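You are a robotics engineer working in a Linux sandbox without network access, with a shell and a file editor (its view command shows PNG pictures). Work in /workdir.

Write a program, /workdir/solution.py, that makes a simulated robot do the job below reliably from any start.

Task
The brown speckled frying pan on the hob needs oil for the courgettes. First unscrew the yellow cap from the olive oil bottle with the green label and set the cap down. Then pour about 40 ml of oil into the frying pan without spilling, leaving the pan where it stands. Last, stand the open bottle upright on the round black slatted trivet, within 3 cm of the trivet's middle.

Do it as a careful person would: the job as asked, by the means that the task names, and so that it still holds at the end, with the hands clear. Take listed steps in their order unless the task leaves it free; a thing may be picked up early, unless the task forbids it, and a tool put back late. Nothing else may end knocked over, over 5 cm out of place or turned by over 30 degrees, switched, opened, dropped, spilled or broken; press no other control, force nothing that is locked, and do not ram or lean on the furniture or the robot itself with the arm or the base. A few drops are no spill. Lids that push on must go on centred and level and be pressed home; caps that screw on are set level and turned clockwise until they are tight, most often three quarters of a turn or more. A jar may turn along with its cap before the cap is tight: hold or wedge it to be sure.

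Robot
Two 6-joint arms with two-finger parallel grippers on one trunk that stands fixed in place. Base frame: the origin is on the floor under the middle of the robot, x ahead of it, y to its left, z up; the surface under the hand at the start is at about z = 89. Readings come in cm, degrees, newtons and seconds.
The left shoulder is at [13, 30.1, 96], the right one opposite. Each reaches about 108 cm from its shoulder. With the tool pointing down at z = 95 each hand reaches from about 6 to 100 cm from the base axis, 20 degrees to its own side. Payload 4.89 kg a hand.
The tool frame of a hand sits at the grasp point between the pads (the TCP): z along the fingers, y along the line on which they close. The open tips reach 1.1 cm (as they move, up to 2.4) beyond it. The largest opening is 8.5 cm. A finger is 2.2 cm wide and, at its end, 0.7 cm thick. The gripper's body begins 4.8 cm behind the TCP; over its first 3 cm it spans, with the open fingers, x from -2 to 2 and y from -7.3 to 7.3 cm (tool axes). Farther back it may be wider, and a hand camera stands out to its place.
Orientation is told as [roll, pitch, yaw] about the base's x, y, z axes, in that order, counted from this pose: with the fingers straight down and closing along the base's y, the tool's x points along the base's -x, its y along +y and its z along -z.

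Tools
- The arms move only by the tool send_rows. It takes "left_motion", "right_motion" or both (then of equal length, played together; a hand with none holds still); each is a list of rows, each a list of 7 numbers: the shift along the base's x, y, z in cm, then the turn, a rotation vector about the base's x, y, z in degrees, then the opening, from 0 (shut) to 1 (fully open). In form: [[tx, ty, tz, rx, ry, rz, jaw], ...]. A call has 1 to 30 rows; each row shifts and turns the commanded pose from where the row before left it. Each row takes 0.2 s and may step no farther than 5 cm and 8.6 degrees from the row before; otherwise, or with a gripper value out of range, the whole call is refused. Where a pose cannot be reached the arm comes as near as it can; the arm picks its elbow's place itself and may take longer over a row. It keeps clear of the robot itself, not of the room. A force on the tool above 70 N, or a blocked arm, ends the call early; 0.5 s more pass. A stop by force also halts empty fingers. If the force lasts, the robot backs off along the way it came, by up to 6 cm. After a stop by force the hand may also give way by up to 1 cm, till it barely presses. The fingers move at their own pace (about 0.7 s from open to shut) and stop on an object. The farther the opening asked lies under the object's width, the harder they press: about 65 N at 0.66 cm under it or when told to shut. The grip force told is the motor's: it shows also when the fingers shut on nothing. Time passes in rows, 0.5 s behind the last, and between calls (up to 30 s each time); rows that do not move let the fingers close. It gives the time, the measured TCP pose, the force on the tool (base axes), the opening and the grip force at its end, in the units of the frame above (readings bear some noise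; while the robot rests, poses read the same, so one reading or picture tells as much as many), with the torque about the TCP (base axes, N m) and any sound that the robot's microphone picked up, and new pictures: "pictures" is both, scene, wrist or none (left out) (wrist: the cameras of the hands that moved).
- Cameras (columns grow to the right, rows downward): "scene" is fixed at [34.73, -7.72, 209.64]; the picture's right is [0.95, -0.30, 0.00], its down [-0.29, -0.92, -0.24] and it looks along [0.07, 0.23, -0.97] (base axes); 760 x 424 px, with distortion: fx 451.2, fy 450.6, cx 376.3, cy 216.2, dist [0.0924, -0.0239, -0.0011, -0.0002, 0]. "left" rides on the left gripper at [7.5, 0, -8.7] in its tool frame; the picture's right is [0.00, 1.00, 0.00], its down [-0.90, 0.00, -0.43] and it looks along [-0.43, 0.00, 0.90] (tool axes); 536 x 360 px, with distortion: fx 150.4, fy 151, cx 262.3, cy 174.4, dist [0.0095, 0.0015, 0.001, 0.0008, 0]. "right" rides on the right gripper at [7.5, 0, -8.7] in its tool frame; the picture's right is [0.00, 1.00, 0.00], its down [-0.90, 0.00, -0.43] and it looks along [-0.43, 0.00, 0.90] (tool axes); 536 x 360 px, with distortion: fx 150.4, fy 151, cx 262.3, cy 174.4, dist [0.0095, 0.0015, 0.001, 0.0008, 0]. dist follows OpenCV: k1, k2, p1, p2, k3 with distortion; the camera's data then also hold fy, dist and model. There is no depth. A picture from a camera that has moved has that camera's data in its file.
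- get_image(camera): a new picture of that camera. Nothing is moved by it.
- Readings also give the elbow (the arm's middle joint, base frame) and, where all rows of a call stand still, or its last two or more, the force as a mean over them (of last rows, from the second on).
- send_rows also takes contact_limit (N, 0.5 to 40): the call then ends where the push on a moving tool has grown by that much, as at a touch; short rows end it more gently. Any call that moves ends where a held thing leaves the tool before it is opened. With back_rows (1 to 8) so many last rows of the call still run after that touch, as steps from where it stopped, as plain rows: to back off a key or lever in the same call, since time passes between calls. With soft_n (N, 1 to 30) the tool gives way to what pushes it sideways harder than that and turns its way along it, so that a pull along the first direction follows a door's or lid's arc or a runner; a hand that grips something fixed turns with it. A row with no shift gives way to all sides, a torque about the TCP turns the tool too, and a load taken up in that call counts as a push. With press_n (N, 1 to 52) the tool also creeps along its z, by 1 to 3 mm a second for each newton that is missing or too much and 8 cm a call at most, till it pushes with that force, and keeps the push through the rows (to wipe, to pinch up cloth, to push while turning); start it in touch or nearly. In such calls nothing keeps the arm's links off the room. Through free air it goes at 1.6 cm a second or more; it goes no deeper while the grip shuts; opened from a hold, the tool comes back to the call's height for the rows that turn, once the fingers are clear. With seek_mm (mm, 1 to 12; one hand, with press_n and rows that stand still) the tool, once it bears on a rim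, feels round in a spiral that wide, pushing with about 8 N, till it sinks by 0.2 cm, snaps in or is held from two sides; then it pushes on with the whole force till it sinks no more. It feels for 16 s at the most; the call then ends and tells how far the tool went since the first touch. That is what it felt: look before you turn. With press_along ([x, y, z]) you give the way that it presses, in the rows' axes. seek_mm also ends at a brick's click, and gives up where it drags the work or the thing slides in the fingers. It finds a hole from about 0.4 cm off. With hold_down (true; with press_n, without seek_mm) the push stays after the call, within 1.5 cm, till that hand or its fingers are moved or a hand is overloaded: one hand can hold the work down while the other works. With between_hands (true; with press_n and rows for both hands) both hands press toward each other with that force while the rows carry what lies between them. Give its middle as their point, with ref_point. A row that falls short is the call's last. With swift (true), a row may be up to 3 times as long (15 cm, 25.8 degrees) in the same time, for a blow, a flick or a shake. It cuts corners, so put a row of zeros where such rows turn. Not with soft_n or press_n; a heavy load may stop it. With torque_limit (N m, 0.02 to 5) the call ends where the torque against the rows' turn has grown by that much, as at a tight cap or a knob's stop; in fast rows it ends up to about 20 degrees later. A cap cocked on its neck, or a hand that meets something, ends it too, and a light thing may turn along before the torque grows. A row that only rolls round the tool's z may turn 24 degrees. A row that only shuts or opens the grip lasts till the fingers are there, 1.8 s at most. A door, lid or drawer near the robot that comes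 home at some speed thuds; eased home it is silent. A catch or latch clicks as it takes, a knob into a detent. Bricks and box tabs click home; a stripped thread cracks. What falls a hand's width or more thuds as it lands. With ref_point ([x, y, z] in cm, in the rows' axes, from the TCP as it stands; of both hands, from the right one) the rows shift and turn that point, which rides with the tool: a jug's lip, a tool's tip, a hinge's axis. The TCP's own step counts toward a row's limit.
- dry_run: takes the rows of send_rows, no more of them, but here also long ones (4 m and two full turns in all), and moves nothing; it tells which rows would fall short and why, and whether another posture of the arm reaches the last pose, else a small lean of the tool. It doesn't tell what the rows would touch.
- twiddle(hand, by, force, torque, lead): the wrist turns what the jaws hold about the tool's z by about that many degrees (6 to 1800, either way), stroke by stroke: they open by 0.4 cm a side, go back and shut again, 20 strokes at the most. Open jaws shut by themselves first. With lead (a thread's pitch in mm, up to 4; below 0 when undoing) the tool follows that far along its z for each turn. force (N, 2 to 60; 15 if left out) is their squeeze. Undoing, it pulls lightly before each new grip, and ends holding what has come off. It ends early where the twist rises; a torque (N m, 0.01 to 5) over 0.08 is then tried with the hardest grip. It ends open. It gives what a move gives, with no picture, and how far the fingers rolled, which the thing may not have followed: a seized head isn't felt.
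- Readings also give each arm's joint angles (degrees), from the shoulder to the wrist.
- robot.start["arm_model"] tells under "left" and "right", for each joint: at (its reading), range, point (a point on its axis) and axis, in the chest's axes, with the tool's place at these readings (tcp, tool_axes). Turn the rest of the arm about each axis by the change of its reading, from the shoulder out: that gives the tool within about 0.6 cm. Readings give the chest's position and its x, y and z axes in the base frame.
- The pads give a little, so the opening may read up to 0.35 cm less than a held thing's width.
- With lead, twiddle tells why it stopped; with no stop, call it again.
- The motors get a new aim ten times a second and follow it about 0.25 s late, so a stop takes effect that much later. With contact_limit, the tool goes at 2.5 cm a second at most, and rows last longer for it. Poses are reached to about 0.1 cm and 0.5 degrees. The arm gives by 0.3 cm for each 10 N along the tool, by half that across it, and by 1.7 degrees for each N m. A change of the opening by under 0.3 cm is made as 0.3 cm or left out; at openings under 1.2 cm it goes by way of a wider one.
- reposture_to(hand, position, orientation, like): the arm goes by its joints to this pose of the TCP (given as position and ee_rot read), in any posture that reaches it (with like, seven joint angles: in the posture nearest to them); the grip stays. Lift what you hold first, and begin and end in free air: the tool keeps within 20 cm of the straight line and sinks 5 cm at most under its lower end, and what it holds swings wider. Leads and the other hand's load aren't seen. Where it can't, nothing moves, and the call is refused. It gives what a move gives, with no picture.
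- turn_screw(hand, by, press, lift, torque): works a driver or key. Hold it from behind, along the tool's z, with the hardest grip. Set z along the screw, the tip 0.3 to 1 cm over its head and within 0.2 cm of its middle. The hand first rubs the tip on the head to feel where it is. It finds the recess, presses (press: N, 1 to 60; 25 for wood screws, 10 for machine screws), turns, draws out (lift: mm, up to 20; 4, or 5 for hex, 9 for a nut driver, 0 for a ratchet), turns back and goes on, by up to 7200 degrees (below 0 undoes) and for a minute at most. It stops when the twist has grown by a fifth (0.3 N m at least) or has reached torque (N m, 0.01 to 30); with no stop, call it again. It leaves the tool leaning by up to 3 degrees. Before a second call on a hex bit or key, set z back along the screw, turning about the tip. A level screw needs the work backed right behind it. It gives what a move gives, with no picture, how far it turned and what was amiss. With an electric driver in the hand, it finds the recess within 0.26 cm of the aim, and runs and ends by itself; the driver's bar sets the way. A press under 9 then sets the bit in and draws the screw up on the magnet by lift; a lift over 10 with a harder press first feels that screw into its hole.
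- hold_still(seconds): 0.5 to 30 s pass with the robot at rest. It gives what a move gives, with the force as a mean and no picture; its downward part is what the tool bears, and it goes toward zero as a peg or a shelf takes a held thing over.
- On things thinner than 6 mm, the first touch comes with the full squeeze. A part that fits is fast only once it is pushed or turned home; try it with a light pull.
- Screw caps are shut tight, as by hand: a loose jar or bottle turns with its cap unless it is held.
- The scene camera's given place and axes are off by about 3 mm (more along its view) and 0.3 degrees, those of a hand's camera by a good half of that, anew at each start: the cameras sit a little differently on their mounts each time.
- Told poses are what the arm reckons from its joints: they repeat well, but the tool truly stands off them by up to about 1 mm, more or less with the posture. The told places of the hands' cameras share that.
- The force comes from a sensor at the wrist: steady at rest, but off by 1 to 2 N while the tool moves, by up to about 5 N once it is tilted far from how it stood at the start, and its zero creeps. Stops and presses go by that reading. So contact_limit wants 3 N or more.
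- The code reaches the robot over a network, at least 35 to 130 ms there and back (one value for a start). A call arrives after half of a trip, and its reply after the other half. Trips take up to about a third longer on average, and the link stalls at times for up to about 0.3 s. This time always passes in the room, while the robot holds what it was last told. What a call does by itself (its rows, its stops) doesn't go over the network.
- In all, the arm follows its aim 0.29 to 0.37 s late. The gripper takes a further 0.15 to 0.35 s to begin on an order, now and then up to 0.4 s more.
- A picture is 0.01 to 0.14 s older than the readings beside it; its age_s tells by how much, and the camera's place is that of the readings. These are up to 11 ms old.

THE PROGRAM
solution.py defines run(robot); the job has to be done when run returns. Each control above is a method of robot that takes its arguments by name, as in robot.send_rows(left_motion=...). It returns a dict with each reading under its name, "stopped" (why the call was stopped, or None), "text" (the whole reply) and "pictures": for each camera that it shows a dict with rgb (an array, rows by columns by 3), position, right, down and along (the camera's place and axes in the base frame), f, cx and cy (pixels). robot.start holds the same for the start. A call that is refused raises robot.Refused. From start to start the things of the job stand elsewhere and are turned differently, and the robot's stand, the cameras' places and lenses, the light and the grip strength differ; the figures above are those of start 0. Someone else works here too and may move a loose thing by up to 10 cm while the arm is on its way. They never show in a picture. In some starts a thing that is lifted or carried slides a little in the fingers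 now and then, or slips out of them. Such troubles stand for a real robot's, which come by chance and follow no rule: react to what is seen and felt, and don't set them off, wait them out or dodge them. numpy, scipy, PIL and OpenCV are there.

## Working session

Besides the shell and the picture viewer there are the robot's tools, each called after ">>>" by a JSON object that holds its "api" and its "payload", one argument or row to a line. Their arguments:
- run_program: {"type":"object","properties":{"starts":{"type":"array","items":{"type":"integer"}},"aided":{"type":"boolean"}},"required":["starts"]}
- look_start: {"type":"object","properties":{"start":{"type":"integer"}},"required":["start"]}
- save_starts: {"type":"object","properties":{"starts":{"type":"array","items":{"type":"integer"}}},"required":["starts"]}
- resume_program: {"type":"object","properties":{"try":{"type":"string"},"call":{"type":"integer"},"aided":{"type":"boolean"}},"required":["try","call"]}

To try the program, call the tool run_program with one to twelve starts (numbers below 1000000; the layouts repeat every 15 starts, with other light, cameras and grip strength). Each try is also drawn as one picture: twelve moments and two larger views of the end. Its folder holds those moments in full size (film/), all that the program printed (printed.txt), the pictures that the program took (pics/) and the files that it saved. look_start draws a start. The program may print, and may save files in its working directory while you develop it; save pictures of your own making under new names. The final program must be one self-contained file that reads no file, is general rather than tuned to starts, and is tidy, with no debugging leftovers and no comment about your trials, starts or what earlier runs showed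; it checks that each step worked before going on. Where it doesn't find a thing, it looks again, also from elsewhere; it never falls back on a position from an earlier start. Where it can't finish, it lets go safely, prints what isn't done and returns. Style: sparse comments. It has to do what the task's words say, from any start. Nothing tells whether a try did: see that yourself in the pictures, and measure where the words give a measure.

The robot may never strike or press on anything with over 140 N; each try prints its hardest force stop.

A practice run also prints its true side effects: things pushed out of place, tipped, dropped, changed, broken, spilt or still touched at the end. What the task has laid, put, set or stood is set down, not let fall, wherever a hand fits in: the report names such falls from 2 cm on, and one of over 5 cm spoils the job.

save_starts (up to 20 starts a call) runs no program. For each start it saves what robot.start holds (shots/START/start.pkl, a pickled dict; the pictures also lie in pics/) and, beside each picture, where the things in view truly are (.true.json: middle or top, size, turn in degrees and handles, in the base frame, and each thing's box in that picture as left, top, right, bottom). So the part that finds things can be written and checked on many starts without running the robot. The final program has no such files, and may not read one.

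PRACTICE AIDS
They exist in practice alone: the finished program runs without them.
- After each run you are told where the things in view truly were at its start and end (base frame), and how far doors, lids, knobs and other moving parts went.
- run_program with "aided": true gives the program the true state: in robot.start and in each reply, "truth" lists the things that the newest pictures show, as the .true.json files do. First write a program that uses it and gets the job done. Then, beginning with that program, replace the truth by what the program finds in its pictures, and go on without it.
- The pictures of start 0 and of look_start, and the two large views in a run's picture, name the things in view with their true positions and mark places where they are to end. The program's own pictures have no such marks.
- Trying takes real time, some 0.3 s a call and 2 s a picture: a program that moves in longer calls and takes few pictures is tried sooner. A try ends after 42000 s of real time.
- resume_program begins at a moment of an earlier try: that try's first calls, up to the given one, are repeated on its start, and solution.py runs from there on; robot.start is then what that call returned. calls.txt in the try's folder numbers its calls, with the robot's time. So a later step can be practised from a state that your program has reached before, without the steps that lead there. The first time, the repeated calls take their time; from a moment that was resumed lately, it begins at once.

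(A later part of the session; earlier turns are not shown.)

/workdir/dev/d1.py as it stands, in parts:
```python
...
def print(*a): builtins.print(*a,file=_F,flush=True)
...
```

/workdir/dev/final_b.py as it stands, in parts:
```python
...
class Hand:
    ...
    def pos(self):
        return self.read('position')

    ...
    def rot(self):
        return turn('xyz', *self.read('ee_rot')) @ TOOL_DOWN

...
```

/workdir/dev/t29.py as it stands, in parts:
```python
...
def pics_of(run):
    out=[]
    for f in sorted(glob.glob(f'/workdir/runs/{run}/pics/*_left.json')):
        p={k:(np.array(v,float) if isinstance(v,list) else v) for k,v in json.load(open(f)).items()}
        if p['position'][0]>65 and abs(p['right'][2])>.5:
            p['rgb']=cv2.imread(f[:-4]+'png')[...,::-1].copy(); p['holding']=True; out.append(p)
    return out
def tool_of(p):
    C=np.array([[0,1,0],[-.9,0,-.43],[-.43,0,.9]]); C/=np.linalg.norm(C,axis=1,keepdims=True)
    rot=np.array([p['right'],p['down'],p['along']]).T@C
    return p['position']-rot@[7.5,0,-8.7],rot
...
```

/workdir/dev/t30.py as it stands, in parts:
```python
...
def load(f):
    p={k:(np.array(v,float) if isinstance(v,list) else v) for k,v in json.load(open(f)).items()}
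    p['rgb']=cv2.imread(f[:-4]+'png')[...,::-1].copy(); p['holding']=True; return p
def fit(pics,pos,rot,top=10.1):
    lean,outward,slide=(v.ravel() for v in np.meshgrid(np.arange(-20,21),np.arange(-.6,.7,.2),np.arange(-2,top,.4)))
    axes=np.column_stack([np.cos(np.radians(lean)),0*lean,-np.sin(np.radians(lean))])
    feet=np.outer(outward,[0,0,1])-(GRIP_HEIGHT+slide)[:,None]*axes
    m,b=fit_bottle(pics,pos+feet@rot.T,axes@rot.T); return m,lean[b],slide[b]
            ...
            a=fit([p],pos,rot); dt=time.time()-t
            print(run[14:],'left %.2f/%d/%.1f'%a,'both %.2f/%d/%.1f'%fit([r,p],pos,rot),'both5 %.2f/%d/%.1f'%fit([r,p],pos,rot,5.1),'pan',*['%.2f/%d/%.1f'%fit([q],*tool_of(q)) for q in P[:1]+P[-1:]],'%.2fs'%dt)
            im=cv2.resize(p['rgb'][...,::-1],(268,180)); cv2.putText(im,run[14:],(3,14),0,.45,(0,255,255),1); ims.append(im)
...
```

>>> {"api": "run_program", "payload": {
  "starts": [80,81,82,83,84,85,86,87,88,89,91,93]
}}

```text
start 80: the program ran to its end; ended at 211 s after 100 calls; force stops 0; side effects: none; picture: runs/026_start80/film.png
truly, at the start (base frame, cm): olive oil bottle middle [35.8, 18.0, 102.9], turned -147.0 degrees; frying pan middle [90.6, 43.0, 97.2], turned 159.0 degrees; trivet top [38.3, -4.6, 90.8], turned -70.0 degrees; lid middle [35.8, 18.0, 116.1], turned -147.0 degrees; yellow gas valve middle [52.0, 55.9, 116.8], turned to 0.0 degrees (shut 0.0, open 90.0); straight courgette middle [43.6, -39.9, 91.5], turned -90.0 degrees; front left knob middle [60.4, 32.4, 91.7], turned to 0.0 degrees (shut 0.0, open 170.0); back left knob middle [60.4, 24.4, 91.7], turned to 0.0 degrees (shut 0.0, open 170.0); courgette slice middle [62.2, -37.9, 93.2], turned 167.0 degrees; trivet middle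 [38.3, -4.6, 89.9], turned -70.0 degrees; middle knob middle [60.4, 16.4, 91.7], turned to 0.0 degrees (shut 0.0, open 170.0); courgette slice middle [64.6, -37.2, 92.7], turned -118.0 degrees
truly, at the end (base frame, cm): olive oil bottle middle [38.3, -5.1, 104.7], turned 102.0 degrees; frying pan middle [90.6, 43.0, 97.2], turned 159.0 degrees; trivet top [38.3, -4.6, 90.8], turned -70.0 degrees; trivet middle [38.3, -4.6, 89.9], turned -70.0 degrees; oven temperature dial middle [26.7, -0.6, 79.6], turned to 0.0 degrees (shut 0.0, open 260.0); lid middle [42.2, -20.1, 90.0], turned -57.0 degrees; front right knob middle [60.4, 0.4, 91.7], turned to 0.0 degrees (shut 0.0, open 170.0); straight courgette middle [43.6, -39.9, 91.5], turned -90.0 degrees; back right knob middle [60.4, 8.4, 91.7], turned to 0.0 degrees (shut 0.0, open 170.0); middle knob middle [60.4, 16.4, 91.7], turned to 0.0 degrees (shut 0.0, open 170.0); courgette slice middle [62.2, -37.9, 93.2], turned 167.0 degrees; courgette slice middle [64.6, -37.2, 92.7], turned -118.0 degrees; courgette slice middle [64.1, -40.2, 92.2], turned -133.0 degrees; courgette slice middle [66.7, -36.4, 92.6], turned -128.0 degrees; courgette slice middle [67.5, -36.4, 92.5], turned -128.0 degrees; oven mode dial middle [26.7, 33.4, 79.6], turned to 0.0 degrees (shut 0.0, open 270.0)
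truly, parts that move: yellow gas valve turns from 0 (shut) to 90 (open) degrees: 0 at the start, 0 to 0 on the way, 0 at the end; front left knob turns from 0 (shut) to 170 (open) degrees: 0 at the start, 0 to 0 on the way, 0 at the end; back left knob turns from 0 (shut) to 170 (open) degrees: 0 at the start, 0 to 0 on the way, 0 at the end; middle knob turns from 0 (shut) to 170 (open) degrees: 0 at the start, 0 to 0 on the way, 0 at the end; hood light switch slides from 0 (shut) to 20 (open) mm: 20 at the start, 20 to 20 on the way, 20 at the end; back right knob turns from 0 (shut) to 170 (open) degrees: 0 at the start, 0 to 0 on the way, 0 at the end; front right knob turns from 0 (shut) to 170 (open) degrees: 0 at the start, 0 to 0 on the way, 0 at the end; oven mode dial turns from 0 (shut) to 270 (open) degrees: 0 at the start, 0 to 0 on the way, 0 at the end
Poured about 43 ml.
The bottle stands about 0.2 cm from the middle of the trivet.

start 81: the program ran to its end; ended at 208 s after 100 calls; force stops 0; side effects: none; picture: runs/026_start81/film.png
truly, at the start (base frame, cm): olive oil bottle middle [51.0, 15.5, 102.9], turned 24.0 degrees; frying pan middle [90.6, 43.0, 97.2], turned 159.0 degrees; trivet top [46.6, -4.5, 90.8], turned 20.0 degrees; lid middle [51.0, 15.5, 116.1], turned 24.0 degrees; yellow gas valve middle [52.0, 55.8, 116.8], turned to 0.0 degrees (shut 0.0, open 90.0); front left knob middle [60.4, 32.4, 91.7], turned to 0.0 degrees (shut 0.0, open 170.0); back left knob middle [60.4, 24.4, 91.7], turned to 0.0 degrees (shut 0.0, open 170.0); trivet middle [46.6, -4.5, 89.9], turned 20.0 degrees; middle knob middle [60.4, 16.4, 91.7], turned to 0.0 degrees (shut 0.0, open 170.0); hood light switch middle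 [71.1, 20.9, 162.2], slid to 2.0 (shut 0.0, open 2.0)
truly, at the end (base frame, cm): olive oil bottle middle [45.8, -4.9, 104.7], turned -96.0 degrees; frying pan middle [90.6, 43.0, 97.2], turned 159.0 degrees; trivet middle [46.6, -4.5, 89.9], turned 20.0 degrees; lid middle [41.7, -20.2, 90.0], turned 116.0 degrees; oven temperature dial middle [26.7, -0.6, 79.6], turned to 0.0 degrees (shut 0.0, open 260.0); front right knob middle [60.4, 0.4, 91.7], turned to 0.0 degrees (shut 0.0, open 170.0); back right knob middle [60.4, 8.4, 91.7], turned to 0.0 degrees (shut 0.0, open 170.0); middle knob middle [60.4, 16.4, 91.7], turned to 0.0 degrees (shut 0.0, open 170.0); straight courgette middle [43.6, -39.9, 91.5], turned -90.0 degrees; courgette slice middle [64.6, -37.2, 92.7], turned -118.0 degrees; courgette slice middle [66.7, -36.5, 92.6], turned -128.0 degrees; courgette slice middle [64.1, -40.2, 92.2], turned -133.0 degrees; back left knob middle [60.4, 24.4, 91.7], turned to 0.0 degrees (shut 0.0, open 170.0); courgette slice middle [67.5, -36.4, 92.5], turned -128.0 degrees; courgette slice middle [63.2, -42.9, 91.3], turned -73.0 degrees; courgette slice middle [65.1, -42.7, 91.2], turned -84.0 degrees
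truly, parts that move: yellow gas valve turns from 0 (shut) to 90 (open) degrees: 0 at the start, 0 to 0 on the way, 0 at the end; front left knob turns from 0 (shut) to 170 (open) degrees: 0 at the start, 0 to 0 on the way, 0 at the end; back left knob turns from 0 (shut) to 170 (open) degrees: 0 at the start, 0 to 0 on the way, 0 at the end; middle knob turns from 0 (shut) to 170 (open) degrees: 0 at the start, 0 to 0 on the way, 0 at the end; hood light switch slides from 0 (shut) to 20 (open) mm: 20 at the start, 20 to 20 on the way, 20 at the end; hood fan switch slides from 0 (shut) to 20 (open) mm: 0 at the start, 0 to 0 on the way, 0 at the end; back right knob turns from 0 (shut) to 170 (open) degrees: 0 at the start, 0 to 0 on the way, 0 at the end; front right knob turns from 0 (shut) to 170 (open) degrees: 0 at the start, 0 to 0 on the way, 0 at the end
Poured about 43 ml.
The bottle stands about 0.6 cm from the middle of the trivet.

start 82: the program ran to its end; ended at 274 s after 132 calls; force stops 0; side effects: none; picture: runs/026_start82/film.png
truly, at the start (base frame, cm): olive oil bottle middle [39.6, 41.2, 102.9], turned -156.0 degrees; frying pan middle [90.6, 43.0, 97.2], turned 159.0 degrees; trivet top [38.3, -7.6, 90.8], turned -107.0 degrees; lid middle [39.6, 41.2, 116.1], turned -156.0 degrees; yellow gas valve middle [52.0, 55.9, 116.8], turned to 0.0 degrees (shut 0.0, open 90.0); front left knob middle [60.4, 32.4, 91.7], turned to 0.0 degrees (shut 0.0, open 170.0); trivet middle [38.3, -7.6, 89.9], turned -107.0 degrees; hood fan switch middle [71.1, 11.9, 162.2], slid to 0.0 (shut 0.0, open 2.0)
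truly, at the end (base frame, cm): olive oil bottle middle [38.1, -7.6, 104.7], turned 106.0 degrees; frying pan middle [90.6, 43.0, 97.2], turned 159.0 degrees; trivet middle [38.3, -7.6, 89.9], turned -107.0 degrees; oven temperature dial middle [26.7, -0.6, 79.6], turned to 0.0 degrees (shut 0.0, open 260.0); lid middle [41.9, -21.1, 90.0], turned -67.0 degrees; straight courgette middle [43.6, -39.9, 91.5], turned -90.0 degrees; front right knob middle [60.4, 0.4, 91.7], turned to 0.0 degrees (shut 0.0, open 170.0); back right knob middle [60.4, 8.4, 91.7], turned to 0.0 degrees (shut 0.0, open 170.0); middle knob middle [60.4, 16.4, 91.7], turned to 0.0 degrees (shut 0.0, open 170.0); courgette slice middle [64.6, -37.2, 92.7], turned -118.0 degrees; courgette slice middle [64.1, -40.2, 92.2], turned -133.0 degrees; courgette slice middle [66.7, -36.4, 92.6], turned -128.0 degrees; courgette slice middle [67.5, -36.4, 92.5], turned -128.0 degrees; back left knob middle [60.4, 24.4, 91.7], turned to 0.0 degrees (shut 0.0, open 170.0); courgette slice middle [70.2, -36.0, 91.6], turned 162.0 degrees; oven mode dial middle [26.7, 33.4, 79.6], turned to 0.0 degrees (shut 0.0, open 270.0)
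truly, parts that move: yellow gas valve turns from 0 (shut) to 90 (open) degrees: 0 at the start, 0 to 0 on the way, 0 at the end; front left knob turns from 0 (shut) to 170 (open) degrees: 0 at the start, 0 to 0 on the way, 0 at the end; hood fan switch slides from 0 (shut) to 20 (open) mm: 0 at the start, 0 to 0 on the way, 0 at the end; hood light switch slides from 0 (shut) to 20 (open) mm: 20 at the start, 20 to 20 on the way, 20 at the end; back left knob turns from 0 (shut) to 170 (open) degrees: 0 at the start, 0 to 0 on the way, 0 at the end; middle knob turns from 0 (shut) to 170 (open) degrees: 0 at the start, 0 to 0 on the way, 0 at the end; back right knob turns from 0 (shut) to 170 (open) degrees: 0 at the start, 0 to 0 on the way, 0 at the end; front right knob turns from 0 (shut) to 170 (open) degrees: 0 at the start, 0 to 0 on the way, 0 at the end
Poured about 47 ml.
The bottle stands about 0.4 cm from the middle of the trivet.

start 83: the program ran to its end; ended at 207 s after 100 calls; force stops 0; side effects: none; picture: runs/026_start83/film.png
truly, at the start (base frame, cm): olive oil bottle middle [27.3, 23.8, 102.9], turned 50.0 degrees; frying pan middle [85.6, 48.0, 97.2], turned 159.0 degrees; trivet top [42.3, -2.0, 90.8], turned 169.0 degrees; lid middle [27.3, 23.8, 116.1], turned 50.0 degrees; courgette slice middle [59.6, -32.2, 92.7], turned -118.0 degrees; courgette slice middle [61.7, -31.4, 92.6], turned -128.0 degrees; courgette slice middle [59.1, -35.2, 92.2], turned -133.0 degrees; courgette slice middle [62.5, -31.4, 92.5], turned -128.0 degrees; courgette slice middle [58.2, -37.9, 91.3], turned -73.0 degrees; courgette slice middle [59.8, -39.5, 91.9], turned -83.0 degrees; courgette slice middle [65.2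, -31.0, 91.6], turned 162.0 degrees; straight courgette middle [38.6, -34.9, 91.5], turned -90.0 degrees; courgette slice middle [66.0, -38.0, 93.2], turned -111.0 degrees; courgette slice middle [66.6, -36.6, 92.9], turned -110.0 degrees; courgette slice middle [67.0, -35.6, 92.7], turned -110.0 degrees; yellow gas valve middle [47.0, 60.9, 116.8], turned to 0.0 degrees (shut 0.0, open 90.0)
truly, at the end (base frame, cm): olive oil bottle middle [42.5, -2.1, 104.7], turned -64.0 degrees; frying pan middle [85.6, 48.0, 97.2], turned 159.0 degrees; trivet top [42.3, -2.0, 90.8], turned 169.0 degrees; trivet middle [42.3, -2.0, 89.9], turned 169.0 degrees; front right knob middle [55.4, 5.4, 91.7], turned to 0.0 degrees (shut 0.0, open 170.0); lid middle [42.0, -20.0, 90.0], turned 140.0 degrees; back right knob middle [55.4, 13.4, 91.7], turned to 0.0 degrees (shut 0.0, open 170.0); middle knob middle [55.4, 21.4, 91.7], turned to 0.0 degrees (shut 0.0, open 170.0); straight courgette middle [38.6, -34.9, 91.5], turned -90.0 degrees; courgette slice middle [59.6, -32.2, 92.7], turned -118.0 degrees; courgette slice middle [61.7, -31.4, 92.6], turned -128.0 degrees; courgette slice middle [59.1, -35.2, 92.2], turned -133.0 degrees; courgette slice middle [62.5, -31.4, 92.5], turned -128.0 degrees; courgette slice middle [58.2, -37.9, 91.3], turned -73.0 degrees; courgette slice middle [59.8, -39.5, 91.9], turned -83.0 degrees; courgette slice middle [65.2, -31.0, 91.6], turned 162.0 degrees
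truly, parts that move: yellow gas valve turns from 0 (shut) to 90 (open) degrees: 0 at the start, 0 to 0 on the way, 0 at the end; hood light switch slides from 0 (shut) to 20 (open) mm: 20 at the start, 20 to 20 on the way, 20 at the end; hood fan switch slides from 0 (shut) to 20 (open) mm: 0 at the start, 0 to 0 on the way, 0 at the end; back left knob turns from 0 (shut) to 170 (open) degrees: 0 at the start, 0 to 0 on the way, 0 at the end; front left knob turns from 0 (shut) to 170 (open) degrees: 0 at the start, 0 to 0 on the way, 0 at the end; middle knob turns from 0 (shut) to 170 (open) degrees: 0 at the start, 0 to 0 on the way, 0 at the end; back right knob turns from 0 (shut) to 170 (open) degrees: 0 at the start, 0 to 0 on the way, 0 at the end; oven mode dial turns from 0 (shut) to 270 (open) degrees: 0 at the start, 0 to 0 on the way, 0 at the end
Poured about 42 ml.
The bottle stands about 0.0 cm from the middle of the trivet.

start 84: the program ran to its end; ended at 205 s after 97 calls; force stops 0; side effects: none; picture: runs/026_start84/film.png
truly, at the start (base frame, cm): olive oil bottle middle [54.1, 40.8, 102.9], turned 46.0 degrees; frying pan middle [95.6, 43.0, 97.2], turned 159.0 degrees; trivet top [51.4, 2.3, 90.8], turned 141.0 degrees; lid middle [54.1, 40.8, 116.1], turned 46.0 degrees; trivet middle [51.4, 2.3, 89.9], turned 141.0 degrees; yellow gas valve middle [57.0, 55.8, 116.8], turned to 0.0 degrees (shut 0.0, open 90.0)
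truly, at the end (base frame, cm): olive oil bottle middle [51.2, 1.8, 104.7], turned -57.0 degrees; frying pan middle [95.6, 43.0, 97.2], turned 159.0 degrees; trivet middle [51.4, 2.3, 89.9], turned 141.0 degrees; front right knob middle [65.4, 0.4, 91.7], turned to 0.0 degrees (shut 0.0, open 170.0); back right knob middle [65.4, 8.4, 91.7], turned to 0.0 degrees (shut 0.0, open 170.0); lid middle [42.4, -19.9, 90.0], turned 139.0 degrees; middle knob middle [65.4, 16.4, 91.7], turned to 0.0 degrees (shut 0.0, open 170.0); back left knob middle [65.4, 24.4, 91.7], turned to 0.0 degrees (shut 0.0, open 170.0); straight courgette middle [48.6, -39.9, 91.5], turned -90.0 degrees; courgette slice middle [69.6, -37.2, 92.7], turned -118.0 degrees; courgette slice middle [71.7, -36.5, 92.6], turned -128.0 degrees; courgette slice middle [72.5, -36.4, 92.5], turned -128.0 degrees; steel lid middle [81.2, -5.8, 103.8], turned -90.0 degrees; courgette slice middle [69.1, -40.2, 92.2], turned -133.0 degrees; front left knob middle [65.4, 32.4, 91.7], turned to 0.0 degrees (shut 0.0, open 170.0); oven mode dial middle [31.7, 33.4, 79.6], turned to 0.0 degrees (shut 0.0, open 270.0)
truly, parts that move: yellow gas valve turns from 0 (shut) to 90 (open) degrees: 0 at the start, 0 to 0 on the way, 0 at the end; hood light switch slides from 0 (shut) to 20 (open) mm: 20 at the start, 20 to 20 on the way, 20 at the end; front left knob turns from 0 (shut) to 170 (open) degrees: 0 at the start, 0 to 0 on the way, 0 at the end; back left knob turns from 0 (shut) to 170 (open) degrees: 0 at the start, 0 to 0 on the way, 0 at the end; middle knob turns from 0 (shut) to 170 (open) degrees: 0 at the start, 0 to 0 on the way, 0 at the end; back right knob turns from 0 (shut) to 170 (open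) degrees: 0 at the start, 0 to 0 on the way, 0 at the end; oven mode dial turns from 0 (shut) to 270 (open) degrees: 0 at the start, 0 to 0 on the way, 0 at the end; front right knob turns from 0 (shut) to 170 (open) degrees: 0 at the start, 0 to 0 on the way, 0 at the end
Poured about 42 ml.
The bottle stands about 0.2 cm from the middle of the trivet.

start 85: the program ran to its end; ended at 214 s after 100 calls; force stops 0; side effects: none; picture: runs/026_start85/film.png
truly, at the start (base frame, cm): olive oil bottle middle [49.2, 34.7, 102.9], turned 67.0 degrees; frying pan middle [90.6, 48.0, 97.2], turned 159.0 degrees; trivet top [40.3, -2.2, 90.8], turned -98.0 degrees; lid middle [49.2, 34.7, 116.1], turned 67.0 degrees; yellow gas valve middle [52.0, 60.8, 116.8], turned to 0.0 degrees (shut 0.0, open 90.0); trivet middle [40.3, -2.2, 89.9], turned -98.0 degrees; front right knob middle [60.4, 5.4, 91.7], turned to 0.0 degrees (shut 0.0, open 170.0)
truly, at the end (base frame, cm): olive oil bottle middle [39.8, -1.9, 104.7], turned -40.0 degrees; frying pan middle [90.6, 48.0, 97.2], turned 159.0 degrees; trivet middle [40.3, -2.2, 89.9], turned -98.0 degrees; oven temperature dial middle [26.7, 4.4, 79.6], turned to 0.0 degrees (shut 0.0, open 260.0); lid middle [42.0, -19.5, 90.0], turned 156.0 degrees; front right knob middle [60.4, 5.4, 91.7], turned to 0.0 degrees (shut 0.0, open 170.0); straight courgette middle [43.6, -34.9, 91.5], turned -90.0 degrees; back right knob middle [60.4, 13.4, 91.7], turned to 0.0 degrees (shut 0.0, open 170.0); middle knob middle [60.4, 21.4, 91.7], turned to 0.0 degrees (shut 0.0, open 170.0); courgette slice middle [64.6, -32.2, 92.7], turned -118.0 degrees; courgette slice middle [64.1, -35.2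, 92.2], turned -133.0 degrees; courgette slice middle [66.7, -31.5, 92.6], turned -128.0 degrees; courgette slice middle [63.2, -37.9, 91.3], turned -73.0 degrees; courgette slice middle [67.5, -31.4, 92.5], turned -128.0 degrees; courgette slice middle [64.8, -39.5, 91.9], turned -83.0 degrees; courgette slice middle [65.1, -37.7, 91.2], turned -84.0 degrees
truly, parts that move: yellow gas valve turns from 0 (shut) to 90 (open) degrees: 0 at the start, 0 to 0 on the way, 0 at the end; front right knob turns from 0 (shut) to 170 (open) degrees: 0 at the start, 0 to 0 on the way, 0 at the end; hood light switch slides from 0 (shut) to 20 (open) mm: 20 at the start, 20 to 20 on the way, 20 at the end; back left knob turns from 0 (shut) to 170 (open) degrees: 0 at the start, 0 to 0 on the way, 0 at the end; front left knob turns from 0 (shut) to 170 (open) degrees: 0 at the start, 0 to 0 on the way, 0 at the end; middle knob turns from 0 (shut) to 170 (open) degrees: 0 at the start, 0 to 0 on the way, 0 at the end; back right knob turns from 0 (shut) to 170 (open) degrees: 0 at the start, 0 to 0 on the way, 0 at the end; oven mode dial turns from 0 (shut) to 270 (open) degrees: 0 at the start, 0 to 0 on the way, 0 at the end
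Poured about 44 ml.
The bottle stands about 0.9 cm from the middle of the trivet.

start 86: the program ran to its end; ended at 206 s after 100 calls; force stops 0; side effects: none; picture: runs/026_start86/film.png
truly, at the start (base frame, cm): olive oil bottle middle [40.5, 34.5, 102.9], turned -75.0 degrees; frying pan middle [95.6, 43.0, 97.2], turned 159.0 degrees; trivet top [52.6, -1.4, 90.8], turned -72.0 degrees; lid middle [40.5, 34.5, 116.1], turned -75.0 degrees; straight courgette middle [48.6, -39.9, 91.5], turned -90.0 degrees
truly, at the end (base frame, cm): olive oil bottle middle [52.3, -1.6, 104.7], turned -179.0 degrees; frying pan middle [95.6, 43.0, 97.2], turned 159.0 degrees; trivet top [52.6, -1.4, 90.8], turned -72.0 degrees; trivet middle [52.6, -1.4, 89.9], turned -72.0 degrees; lid middle [42.0, -19.9, 90.0], turned 14.0 degrees; oven temperature dial middle [31.7, -0.6, 79.6], turned to 0.0 degrees (shut 0.0, open 260.0); front right knob middle [65.4, 0.4, 91.7], turned to 0.0 degrees (shut 0.0, open 170.0); back right knob middle [65.4, 8.4, 91.7], turned to 0.0 degrees (shut 0.0, open 170.0); middle knob middle [65.4, 16.4, 91.7], turned to 0.0 degrees (shut 0.0, open 170.0); back left knob middle [65.4, 24.4, 91.7], turned to 0.0 degrees (shut 0.0, open 170.0); courgette slice middle [67.2, -37.9, 93.2], turned 167.0 degrees; courgette slice middle [69.6, -37.2, 92.7], turned -118.0 degrees; straight courgette middle [48.6, -39.9, 91.5], turned -90.0 degrees; courgette slice middle [71.7, -36.4, 92.6], turned -128.0 degrees; courgette slice middle [72.5, -36.4, 92.5], turned -128.0 degrees; courgette slice middle [69.1, -40.2, 92.2], turned -133.0 degrees
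truly, parts that move: yellow gas valve turns from 0 (shut) to 90 (open) degrees: 0 at the start, 0 to 0 on the way, 0 at the end; hood light switch slides from 0 (shut) to 20 (open) mm: 20 at the start, 20 to 20 on the way, 20 at the end; front left knob turns from 0 (shut) to 170 (open) degrees: 0 at the start, 0 to 0 on the way, 0 at the end; back left knob turns from 0 (shut) to 170 (open) degrees: 0 at the start, 0 to 0 on the way, 0 at the end; middle knob turns from 0 (shut) to 170 (open) degrees: 0 at the start, 0 to 0 on the way, 0 at the end; hood fan switch slides from 0 (shut) to 20 (open) mm: 0 at the start, 0 to 0 on the way, 0 at the end; back right knob turns from 0 (shut) to 170 (open) degrees: 0 at the start, 0 to 0 on the way, 0 at the end; oven mode dial turns from 0 (shut) to 270 (open) degrees: 0 at the start, 0 to 0 on the way, 0 at the end
Poured about 38 ml.
The bottle stands about 0.3 cm from the middle of the trivet.

start 87: the program ran to its end; ended at 218 s after 103 calls; force stops 0; side effects: none; picture: runs/026_start87/film.png
truly, at the start (base frame, cm): olive oil bottle middle [43.9, 36.9, 102.9], turned -5.0 degrees; frying pan middle [90.6, 43.0, 97.2], turned 159.0 degrees; trivet top [47.8, -10.8, 90.8], turned 145.0 degrees; lid middle [43.9, 36.9, 116.1], turned -5.0 degrees; trivet middle [47.8, -10.8, 89.9], turned 145.0 degrees; yellow gas valve middle [52.0, 55.8, 116.8], turned to 0.0 degrees (shut 0.0, open 90.0); front right knob middle [60.4, 0.4, 91.7], turned to 0.0 degrees (shut 0.0, open 170.0); back right knob middle [60.4, 8.4, 91.7], turned to 0.0 degrees (shut 0.0, open 170.0); middle knob middle [60.4, 16.4, 91.7], turned to 0.0 degrees (shut 0.0, open 170.0)
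truly, at the end (base frame, cm): olive oil bottle middle [47.8, -11.3, 104.7], turned -132.0 degrees; frying pan middle [90.6, 43.0, 97.2], turned 159.0 degrees; trivet middle [47.8, -10.8, 89.9], turned 145.0 degrees; lid middle [40.0, -23.4, 90.0], turned 87.0 degrees; front right knob middle [60.4, 0.4, 91.7], turned to 0.0 degrees (shut 0.0, open 170.0); back right knob middle [60.4, 8.4, 91.7], turned to 0.0 degrees (shut 0.0, open 170.0); straight courgette middle [43.6, -39.9, 91.5], turned -90.0 degrees; middle knob middle [60.4, 16.4, 91.7], turned to 0.0 degrees (shut 0.0, open 170.0); courgette slice middle [64.6, -37.2, 92.7], turned -118.0 degrees; courgette slice middle [64.1, -40.2, 92.2], turned -133.0 degrees; courgette slice middle [66.7, -36.5, 92.6], turned -128.0 degrees; courgette slice middle [67.5, -36.4, 92.5], turned -128.0 degrees; courgette slice middle [63.2, -42.9, 91.3], turned -73.0 degrees; courgette slice middle [64.8, -44.5, 91.9], turned -83.0 degrees; courgette slice middle [65.5, -47.3, 91.9], turned -33.0 degrees; steel lid middle [76.2, -5.8, 103.8], turned -90.0 degrees
truly, parts that move: yellow gas valve turns from 0 (shut) to 90 (open) degrees: 0 at the start, 0 to 0 on the way, 0 at the end; front right knob turns from 0 (shut) to 170 (open) degrees: 0 at the start, 0 to 0 on the way, 0 at the end; back right knob turns from 0 (shut) to 170 (open) degrees: 0 at the start, 0 to 0 on the way, 0 at the end; middle knob turns from 0 (shut) to 170 (open) degrees: 0 at the start, 0 to 0 on the way, 0 at the end; hood light switch slides from 0 (shut) to 20 (open) mm: 20 at the start, 20 to 20 on the way, 20 at the end; front left knob turns from 0 (shut) to 170 (open) degrees: 0 at the start, 0 to 0 on the way, 0 at the end;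 back left knob turns from 0 (shut) to 170 (open) degrees: 0 at the start, 0 to 0 on the way, 0 at the end; hood fan switch slides from 0 (shut) to 20 (open) mm: 0 at the start, 0 to 0 on the way, 0 at the end
Poured about 48 ml.
The bottle stands about 0.6 cm from the middle of the trivet.

start 88: the program ran to its end; ended at 259 s after 128 calls; force stops 0; side effects: none; picture: runs/026_start88/film.png
truly, at the start (base frame, cm): olive oil bottle middle [47.9, 37.2, 102.9], turned -104.0 degrees; frying pan middle [95.6, 48.0, 97.2], turned 159.0 degrees; trivet top [52.2, 2.7, 90.8], turned -74.0 degrees; lid middle [47.9, 37.2, 116.1], turned -104.0 degrees; yellow gas valve middle [57.0, 60.8, 116.8], turned to 0.0 degrees (shut 0.0, open 90.0); trivet middle [52.2, 2.7, 89.9], turned -74.0 degrees
truly, at the end (base frame, cm): olive oil bottle middle [44.4, 16.0, 102.9], turned -178.0 degrees; frying pan middle [95.6, 48.0, 97.2], turned 159.0 degrees; trivet top [52.2, 2.7, 90.8], turned -74.0 degrees; oven temperature dial middle [31.7, 4.4, 79.6], turned to 0.0 degrees (shut 0.0, open 260.0); trivet middle [52.2, 2.7, 89.9], turned -74.0 degrees; back right knob middle [65.4, 13.4, 91.7], turned to 0.0 degrees (shut 0.0, open 170.0); middle knob middle [65.4, 21.4, 91.7], turned to 0.0 degrees (shut 0.0, open 170.0); front right knob middle [65.4, 5.4, 91.7], turned to 0.0 degrees (shut 0.0, open 170.0); back left knob middle [65.4, 29.4, 91.7], turned to 0.0 degrees (shut 0.0, open 170.0); lid middle [42.0, -20.0, 90.0], turned -12.0 degrees; front left knob middle [65.4, 37.4, 91.7], turned to 0.0 degrees (shut 0.0, open 170.0); steel lid middle [81.3, -0.8, 103.8], turned -90.0 degrees; straight courgette middle [48.6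, -34.9, 91.5], turned -90.0 degrees
truly, parts that move: yellow gas valve turns from 0 (shut) to 90 (open) degrees: 0 at the start, 0 to 0 on the way, 0 at the end; back left knob turns from 0 (shut) to 170 (open) degrees: 0 at the start, 0 to 0 on the way, 0 at the end; front left knob turns from 0 (shut) to 170 (open) degrees: 0 at the start, 0 to 0 on the way, 0 at the end; middle knob turns from 0 (shut) to 170 (open) degrees: 0 at the start, 0 to 0 on the way, 0 at the end; back right knob turns from 0 (shut) to 170 (open) degrees: 0 at the start, 0 to 0 on the way, 0 at the end; front right knob turns from 0 (shut) to 170 (open) degrees: 0 at the start, 0 to 0 on the way, 0 at the end; oven mode dial turns from 0 (shut) to 270 (open) degrees: 0 at the start, 0 to 0 on the way, 0 at the end; oven temperature dial turns from 0 (shut) to 260 (open) degrees: 0 at the start, 0 to 0 on the way, 0 at the end
Stopped: the bottle could not be lifted. Not done: pour the oil; stand the bottle on the trivet.

start 89: the program ran to its end; ended at 216 s after 102 calls; force stops 0; side effects: none; picture: runs/026_start89/film.png
truly, at the start (base frame, cm): olive oil bottle middle [26.9, 36.4, 102.9], turned -130.0 degrees; frying pan middle [85.6, 43.0, 97.2], turned 159.0 degrees; trivet top [34.3, -4.0, 90.8], turned 154.0 degrees; lid middle [26.9, 36.4, 116.1], turned -130.0 degrees; yellow gas valve middle [47.0, 55.9, 116.8], turned to 0.0 degrees (shut 0.0, open 90.0); straight courgette middle [38.6, -39.9, 91.5], turned -90.0 degrees; front left knob middle [55.4, 32.4, 91.7], turned to 0.0 degrees (shut 0.0, open 170.0); courgette slice middle [59.6, -37.2, 92.7], turned -118.0 degrees
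truly, at the end (base frame, cm): olive oil bottle middle [34.0, -3.8, 104.7], turned 120.0 degrees; frying pan middle [85.6, 43.0, 97.2], turned 159.0 degrees; trivet middle [34.3, -4.0, 89.9], turned 154.0 degrees; oven temperature dial middle [21.7, -0.6, 79.6], turned to 0.0 degrees (shut 0.0, open 260.0); lid middle [42.0, -19.7, 90.0], turned -40.0 degrees; front right knob middle [55.4, 0.4, 91.7], turned to 0.0 degrees (shut 0.0, open 170.0); back right knob middle [55.4, 8.4, 91.7], turned to 0.0 degrees (shut 0.0, open 170.0); straight courgette middle [38.6, -39.9, 91.5], turned -90.0 degrees; middle knob middle [55.4, 16.4, 91.7], turned to 0.0 degrees (shut 0.0, open 170.0); courgette slice middle [59.6, -37.2, 92.7], turned -118.0 degrees; courgette slice middle [59.1, -40.2, 92.2], turned -133.0 degrees; oven mode dial middle [21.7, 33.4, 79.6], turned to 0.0 degrees (shut 0.0, open 270.0); courgette slice middle [61.7, -36.4, 92.6], turned -128.0 degrees; back left knob middle [55.4, 24.4, 91.7], turned to 0.0 degrees (shut 0.0, open 170.0); courgette slice middle [62.5, -36.4, 92.5], turned -128.0 degrees; courgette slice middle [58.2, -42.9, 91.3], turned -73.0 degrees
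truly, parts that move: yellow gas valve turns from 0 (shut) to 90 (open) degrees: 0 at the start, 0 to 0 on the way, 0 at the end; front left knob turns from 0 (shut) to 170 (open) degrees: 0 at the start, 0 to 0 on the way, 0 at the end; back left knob turns from 0 (shut) to 170 (open) degrees: 0 at the start, 0 to 0 on the way, 0 at the end; middle knob turns from 0 (shut) to 170 (open) degrees: 0 at the start, 0 to 0 on the way, 0 at the end; back right knob turns from 0 (shut) to 170 (open) degrees: 0 at the start, 0 to 0 on the way, 0 at the end; front right knob turns from 0 (shut) to 170 (open) degrees: 0 at the start, 0 to 0 on the way, 0 at the end; oven mode dial turns from 0 (shut) to 270 (open) degrees: 0 at the start, 0 to 0 on the way, 0 at the end; oven temperature dial turns from 0 (shut) to 260 (open) degrees: 0 at the start, 0 to 0 on the way, 0 at the end
Poured about 43 ml.
The bottle stands about 0.6 cm from the middle of the trivet.

start 91: the program ran to its end; ended at 247 s after 124 calls; force stops 0; side effects: none; picture: runs/026_start91/film.png
truly, at the start (base frame, cm): olive oil bottle middle [43.8, 30.2, 102.9], turned -122.0 degrees; frying pan middle [95.6, 43.0, 97.2], turned 159.0 degrees; trivet top [50.7, -0.1, 90.8], turned -24.0 degrees; lid middle [43.8, 30.2, 116.1], turned -122.0 degrees; trivet middle [50.7, -0.1, 89.9], turned -24.0 degrees
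truly, at the end (base frame, cm): olive oil bottle middle [50.0, -0.2, 104.7], turned 149.0 degrees; frying pan middle [95.6, 43.0, 97.2], turned 159.0 degrees; trivet middle [50.7, -0.1, 89.9], turned -24.0 degrees; oven temperature dial middle [31.7, -0.6, 79.6], turned to 0.0 degrees (shut 0.0, open 260.0); lid middle [42.0, -20.0, 90.0], turned -29.0 degrees; front right knob middle [65.4, 0.4, 91.7], turned to 0.0 degrees (shut 0.0, open 170.0); back right knob middle [65.4, 8.4, 91.7], turned to 0.0 degrees (shut 0.0, open 170.0); middle knob middle [65.4, 16.4, 91.7], turned to 0.0 degrees (shut 0.0, open 170.0); back left knob middle [65.4, 24.4, 91.7], turned to 0.0 degrees (shut 0.0, open 170.0); straight courgette middle [48.6, -39.9, 91.5], turned -90.0 degrees; courgette slice middle [69.6, -37.2, 92.7], turned -118.0 degrees; courgette slice middle [71.7, -36.4, 92.6], turned -128.0 degrees; courgette slice middle [69.1, -40.2, 92.2], turned -133.0 degrees; courgette slice middle [72.5, -36.4, 92.5], turned -128.0 degrees; oven mode dial middle [31.7, 33.4, 79.6], turned to 0.0 degrees (shut 0.0, open 270.0); courgette slice middle [68.2, -42.9, 91.3], turned -73.0 degrees
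truly, parts that move: yellow gas valve turns from 0 (shut) to 90 (open) degrees: 0 at the start, 0 to 0 on the way, 0 at the end; front left knob turns from 0 (shut) to 170 (open) degrees: 0 at the start, 0 to 0 on the way, 0 at the end; back left knob turns from 0 (shut) to 170 (open) degrees: 0 at the start, 0 to 0 on the way, 0 at the end; middle knob turns from 0 (shut) to 170 (open) degrees: 0 at the start, 0 to 0 on the way, 0 at the end; back right knob turns from 0 (shut) to 170 (open) degrees: 0 at the start, 0 to 0 on the way, 0 at the end; oven mode dial turns from 0 (shut) to 270 (open) degrees: 0 at the start, 0 to 0 on the way, 0 at the end; front right knob turns from 0 (shut) to 170 (open) degrees: 0 at the start, 0 to 0 on the way, 0 at the end; oven temperature dial turns from 0 (shut) to 260 (open) degrees: 0 at the start, 0 to 0 on the way, 0 at the end
Poured about 46 ml.
The bottle stands about 0.6 cm from the middle of the trivet.

start 93: the program ran to its end; ended at 217 s after 100 calls; force stops 0; side effects: none; picture: runs/026_start93/film.png
truly, at the start (base frame, cm): olive oil bottle middle [37.4, 38.2, 102.9], turned 85.0 degrees; frying pan middle [90.6, 43.0, 97.2], turned 159.0 degrees; trivet top [42.1, -5.7, 90.8], turned -130.0 degrees; lid middle [37.4, 38.2, 116.1], turned 85.0 degrees; courgette slice middle [64.6, -37.2, 92.7], turned -118.0 degrees; straight courgette middle [43.6, -39.9, 91.5], turned -90.0 degrees; courgette slice middle [66.7, -36.4, 92.6], turned -128.0 degrees; courgette slice middle [64.1, -40.2, 92.2], turned -133.0 degrees; courgette slice middle [67.5, -36.4, 92.5], turned -128.0 degrees; courgette slice middle [63.2, -42.9, 91.3], turned -73.0 degrees; courgette slice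 middle [70.2, -36.0, 91.6], turned 162.0 degrees; courgette slice middle [64.8, -44.5, 91.9], turned -83.0 degrees; yellow gas valve middle [52.0, 55.9, 116.8], turned to 0.0 degrees (shut 0.0, open 90.0); courgette slice middle [71.0, -43.0, 93.2], turned -111.0 degrees; courgette slice middle [72.0, -40.6, 92.7], turned -110.0 degrees; courgette slice middle [71.6, -41.6, 92.9], turned -110.0 degrees
truly, at the end (base frame, cm): olive oil bottle middle [41.8, -5.9, 104.7], turned -22.0 degrees; frying pan middle [90.6, 43.0, 97.2], turned 159.0 degrees; trivet middle [42.1, -5.7, 89.9], turned -130.0 degrees; oven temperature dial middle [26.7, -0.6, 79.6], turned to 0.0 degrees (shut 0.0, open 260.0); lid middle [41.7, -20.1, 90.0], turned 175.0 degrees; front right knob middle [60.4, 0.4, 91.7], turned to 0.0 degrees (shut 0.0, open 170.0); back right knob middle [60.4, 8.4, 91.7], turned to 0.0 degrees (shut 0.0, open 170.0); straight courgette middle [43.6, -39.9, 91.5], turned -90.0 degrees; middle knob middle [60.4, 16.4, 91.7], turned to 0.0 degrees (shut 0.0, open 170.0); courgette slice middle [64.6, -37.2, 92.7], turned -118.0 degrees; courgette slice middle [64.1, -40.2, 92.2], turned -133.0 degrees; courgette slice middle [66.7, -36.4, 92.6], turned -128.0 degrees; courgette slice middle [67.5, -36.4, 92.5], turned -128.0 degrees; courgette slice middle [63.2, -42.9, 91.3], turned -73.0 degrees; back left knob middle [60.4, 24.4, 91.7], turned to 0.0 degrees (shut 0.0, open 170.0); courgette slice middle [64.8, -44.5, 91.9], turned -83.0 degrees
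truly, parts that move: yellow gas valve turns from 0 (shut) to 90 (open) degrees: 0 at the start, 0 to 0 on the way, 0 at the end; hood light switch slides from 0 (shut) to 20 (open) mm: 20 at the start, 20 to 20 on the way, 20 at the end; front left knob turns from 0 (shut) to 170 (open) degrees: 0 at the start, 0 to 0 on the way, 0 at the end; back left knob turns from 0 (shut) to 170 (open) degrees: 0 at the start, 0 to 0 on the way, 0 at the end; hood fan switch slides from 0 (shut) to 20 (open) mm: 0 at the start, 0 to 0 on the way, 0 at the end; middle knob turns from 0 (shut) to 170 (open) degrees: 0 at the start, 0 to 0 on the way, 0 at the end; back right knob turns from 0 (shut) to 170 (open) degrees: 0 at the start, 0 to 0 on the way, 0 at the end; front right knob turns from 0 (shut) to 170 (open) degrees: 0 at the start, 0 to 0 on the way, 0 at the end
Poured about 40 ml.
The bottle stands about 0.6 cm from the middle of the trivet.
```

```bash
cd /workdir; sed -n 48,130p runs/026_start88/calls.txt | awk '{printf "%s:%s:%s ", $1,$2,$4}'; echo; ls runs/026_start88/pics | grep png | tr '\n' ' '; cd dev; cat > t32.py <<'E'
from t30 import *
import sys
for run in sys.argv[1:]:
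    ims=[]
    for f in sorted(glob.glob(f'/workdir/runs/{run}/pics/*_left.json')):
        p=load(f); pos,rot=tool_of(p)
        if rot[2,0]>.95 or pos[0]>65 and abs(p['right'][2])>.5:
            a=fit([p],pos,rot); print(run,f[-13:-5],pos.round(1),'%.2f/%d/%.1f'%a)
            im=cv2.resize(p['rgb'][...,::-1],(322,216)); cv2.putText(im,f[-13:-5]+' %.2f/%d/%.1f'%a,(3,14),0,.45,(0,255,255),1); ims.append(im)
    ims+=[0*ims[0]]*(-len(ims)%4)
    cv2.imwrite(f'/tmp/{run}.png',np.vstack([np.hstack(ims[i:i+4]) for i in range(0,len(ims),4)]))
E
python3 t32.py 026_start88 026_start82 026_start91
```

```text
48:118.4:send_rows 49:119.7:send_rows 50:119.9:get_image 51:124.4:send_rows 52:125.7:send_rows 53:126.9:hold_still 54:129.3:send_rows 55:130.5:hold_still 56:130.6:get_image 57:131.9:hold_still 58:138.3:send_rows 59:139.7:send_rows 60:141.8:send_rows 61:141.9:get_image 62:144.1:send_rows 63:144.2:get_image 64:145.8:send_rows 65:150.5:send_rows 66:151.6:hold_still 67:153.8:send_rows 68:155.2:send_rows 69:156.3:hold_still 70:158.6:send_rows 71:159.8:hold_still 72:159.9:get_image 73:161.2:hold_still 74:167.8:send_rows 75:169.2:send_rows 76:171.3:send_rows 77:171.4:get_image 78:172.4:send_rows 79:172.5:get_image 80:174.2:send_rows 81:178.9:send_rows 82:180.0:hold_still 83:182.1:send_rows 84:183.4:send_rows 85:184.5:hold_still 86:186.9:send_rows 87:188.0:hold_still 88:188.2:get_image 89:189.5:hold_still 90:196.1:send_rows 91:197.6:send_rows 92:199.7:send_rows 93:199.8:get_image 94:200.8:send_rows 95:200.9:get_image 96:202.5:send_rows 97:207.4:send_rows 98:208.7:hold_still 99:210.8:send_rows 100:212.1:send_rows 101:213.3:hold_still 102:215.6:send_rows 103:216.7:hold_still 104:216.8:get_image 105:218.2:hold_still 106:224.8:send_rows 107:226.2:send_rows 108:228.3:send_rows 109:228.4:get_image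 110:229.3:send_rows 111:229.5:get_image 112:231.1:send_rows 113:235.8:send_rows 114:236.9:hold_still 115:238.8:send_rows 116:240.2:send_rows 117:241.3:hold_still 118:243.6:send_rows 119:244.7:hold_still 120:244.8:get_image 121:246.2:hold_still 122:252.8:send_rows 123:254.2:send_rows 124:256.3:send_rows 125:256.4:get_image 126:257.4:send_rows 127:257.5:get_image 128:258.9:send_rows 
000_left.png 000_right.png 000_scene.png 003_left.png 006_left.png 008_left.png 010_left.png 013_left.png 016_left.png 018_right.png 035_right.png 042_right.png 049_right.png 052_right.png 064_right.png 071_left.png 078_left.png 080_right.png 091_left.png 097_left.png 099_right.png 109_left.png 116_left.png 118_right.png 128_left.png 134_left.png 136_right.png 146_left.png 152_left.png 154_right.png 026_start88 071_left [ 43.2  14.8 108.1] 0.34/7/5.6
026_start88 078_left [ 33.2  14.4 100. ] 0.18/6/10.0
026_start88 091_left [ 43.3  15.2 108. ] 0.36/7/6.4
026_start88 097_left [ 33.3  14.7 100.1] 0.21/6/10.0
026_start88 109_left [ 43.5  15.6 108. ] 0.35/7/5.6
026_start88 116_left [ 33.5  15.1 100. ] 0.19/6/10.0
026_start88 128_left [ 43.5  16.2 108. ] 0.24/-20/-0.8
026_start88 134_left [ 33.5  15.5 100. ] 0.17/-17/10.0
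026_start88 146_left [ 44.2  16.4 108. ] 0.30/5/5.6
026_start88 152_left [ 34.2  15.6 100.1] 0.17/4/8.8
026_start82 071_left [ 46.9   9.2 108. ] 0.32/-4/5.2
026_start82 077_left [ 36.9  10.  104.8] 0.14/-14/4.4
026_start82 090_left [ 46.6   9.1 108.1] 0.26/-3/5.2
026_start82 096_left [ 36.6  10.  104.9] 0.12/-15/5.2
026_start82 109_left [ 46.6   9.1 107.9] 0.28/7/0.8
026_start82 114_left [ 83.5  30.8 116. ] 0.34/-7/0.8
026_start82 116_left [ 83.2  30.3 116. ] 0.35/-3/-0.4
026_start82 120_left [ 83.2  30.3 116. ] 0.35/-3/-0.4
026_start82 123_left [ 83.3  30.3 115.9] 0.33/-6/0.4
026_start82 127_left [ 83.3  30.3 116. ] 0.33/-6/0.4
026_start82 130_left [ 83.3  30.3 116. ] 0.33/-3/-0.0
026_start82 134_left [ 83.2  30.2 116. ] 0.33/0/0.4
026_start82 137_left [ 83.3  30.3 116.1] 0.34/0/0.8
026_start82 141_left [ 83.3  30.3 116. ] 0.34/0/-0.4
026_start82 145_left [ 52.1  14.2 118. ] 0.37/-1/1.2
026_start82 149_left [ 37.9  -7.4 110.4] 0.36/-3/1.6
026_start82 155_left [ 29.   -2.6 103.3] 0.21/-3/5.6
026_start91 072_left [ 46.2  13.2 108. ] 0.34/1/2.4
026_start91 077_left [ 87.6  30.4 116.1] 0.35/4/2.4
026_start91 079_left [ 87.8  30.1 116. ] 0.34/-4/2.4
026_start91 083_left [ 87.9  30.1 116. ] 0.36/3/2.4
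026_start91 087_left [ 87.9  30.1 116. ] 0.35/3/2.4
026_start91 090_left [ 87.8  30.2 116. ] 0.36/3/2.4
026_start91 094_left [ 87.8  30.1 116.1] 0.35/4/2.4
026_start91 097_left [ 87.9  30.1 116.1] 0.32/-15/2.4
026_start91 101_left [ 87.8  30.1 116.1] 0.32/-15/2.0
026_start91 104_left [ 87.8  30.1 116.1] 0.31/-12/3.2
026_start91 109_left [ 52.   14.1 117.9] 0.28/8/4.8
026_start91 112_left [ 4.960e+01 -1.000e-01  1.133e+02] 0.28/6/5.2
026_start91 119_left [ 39.9   2.5 106.6] 0.20/-5/5.2
026_start91 131_left [ 44.8   0.9 109.7] 0.34/6/0.4
026_start91 136_left [ 52.1  14.1 118.1] 0.35/4/0.4
026_start91 139_left [ 49.5  -0.  109.3] 0.36/2/-0.0
026_start91 146_left [ 40.1   2.5 101.8] 0.21/19/5.2
```

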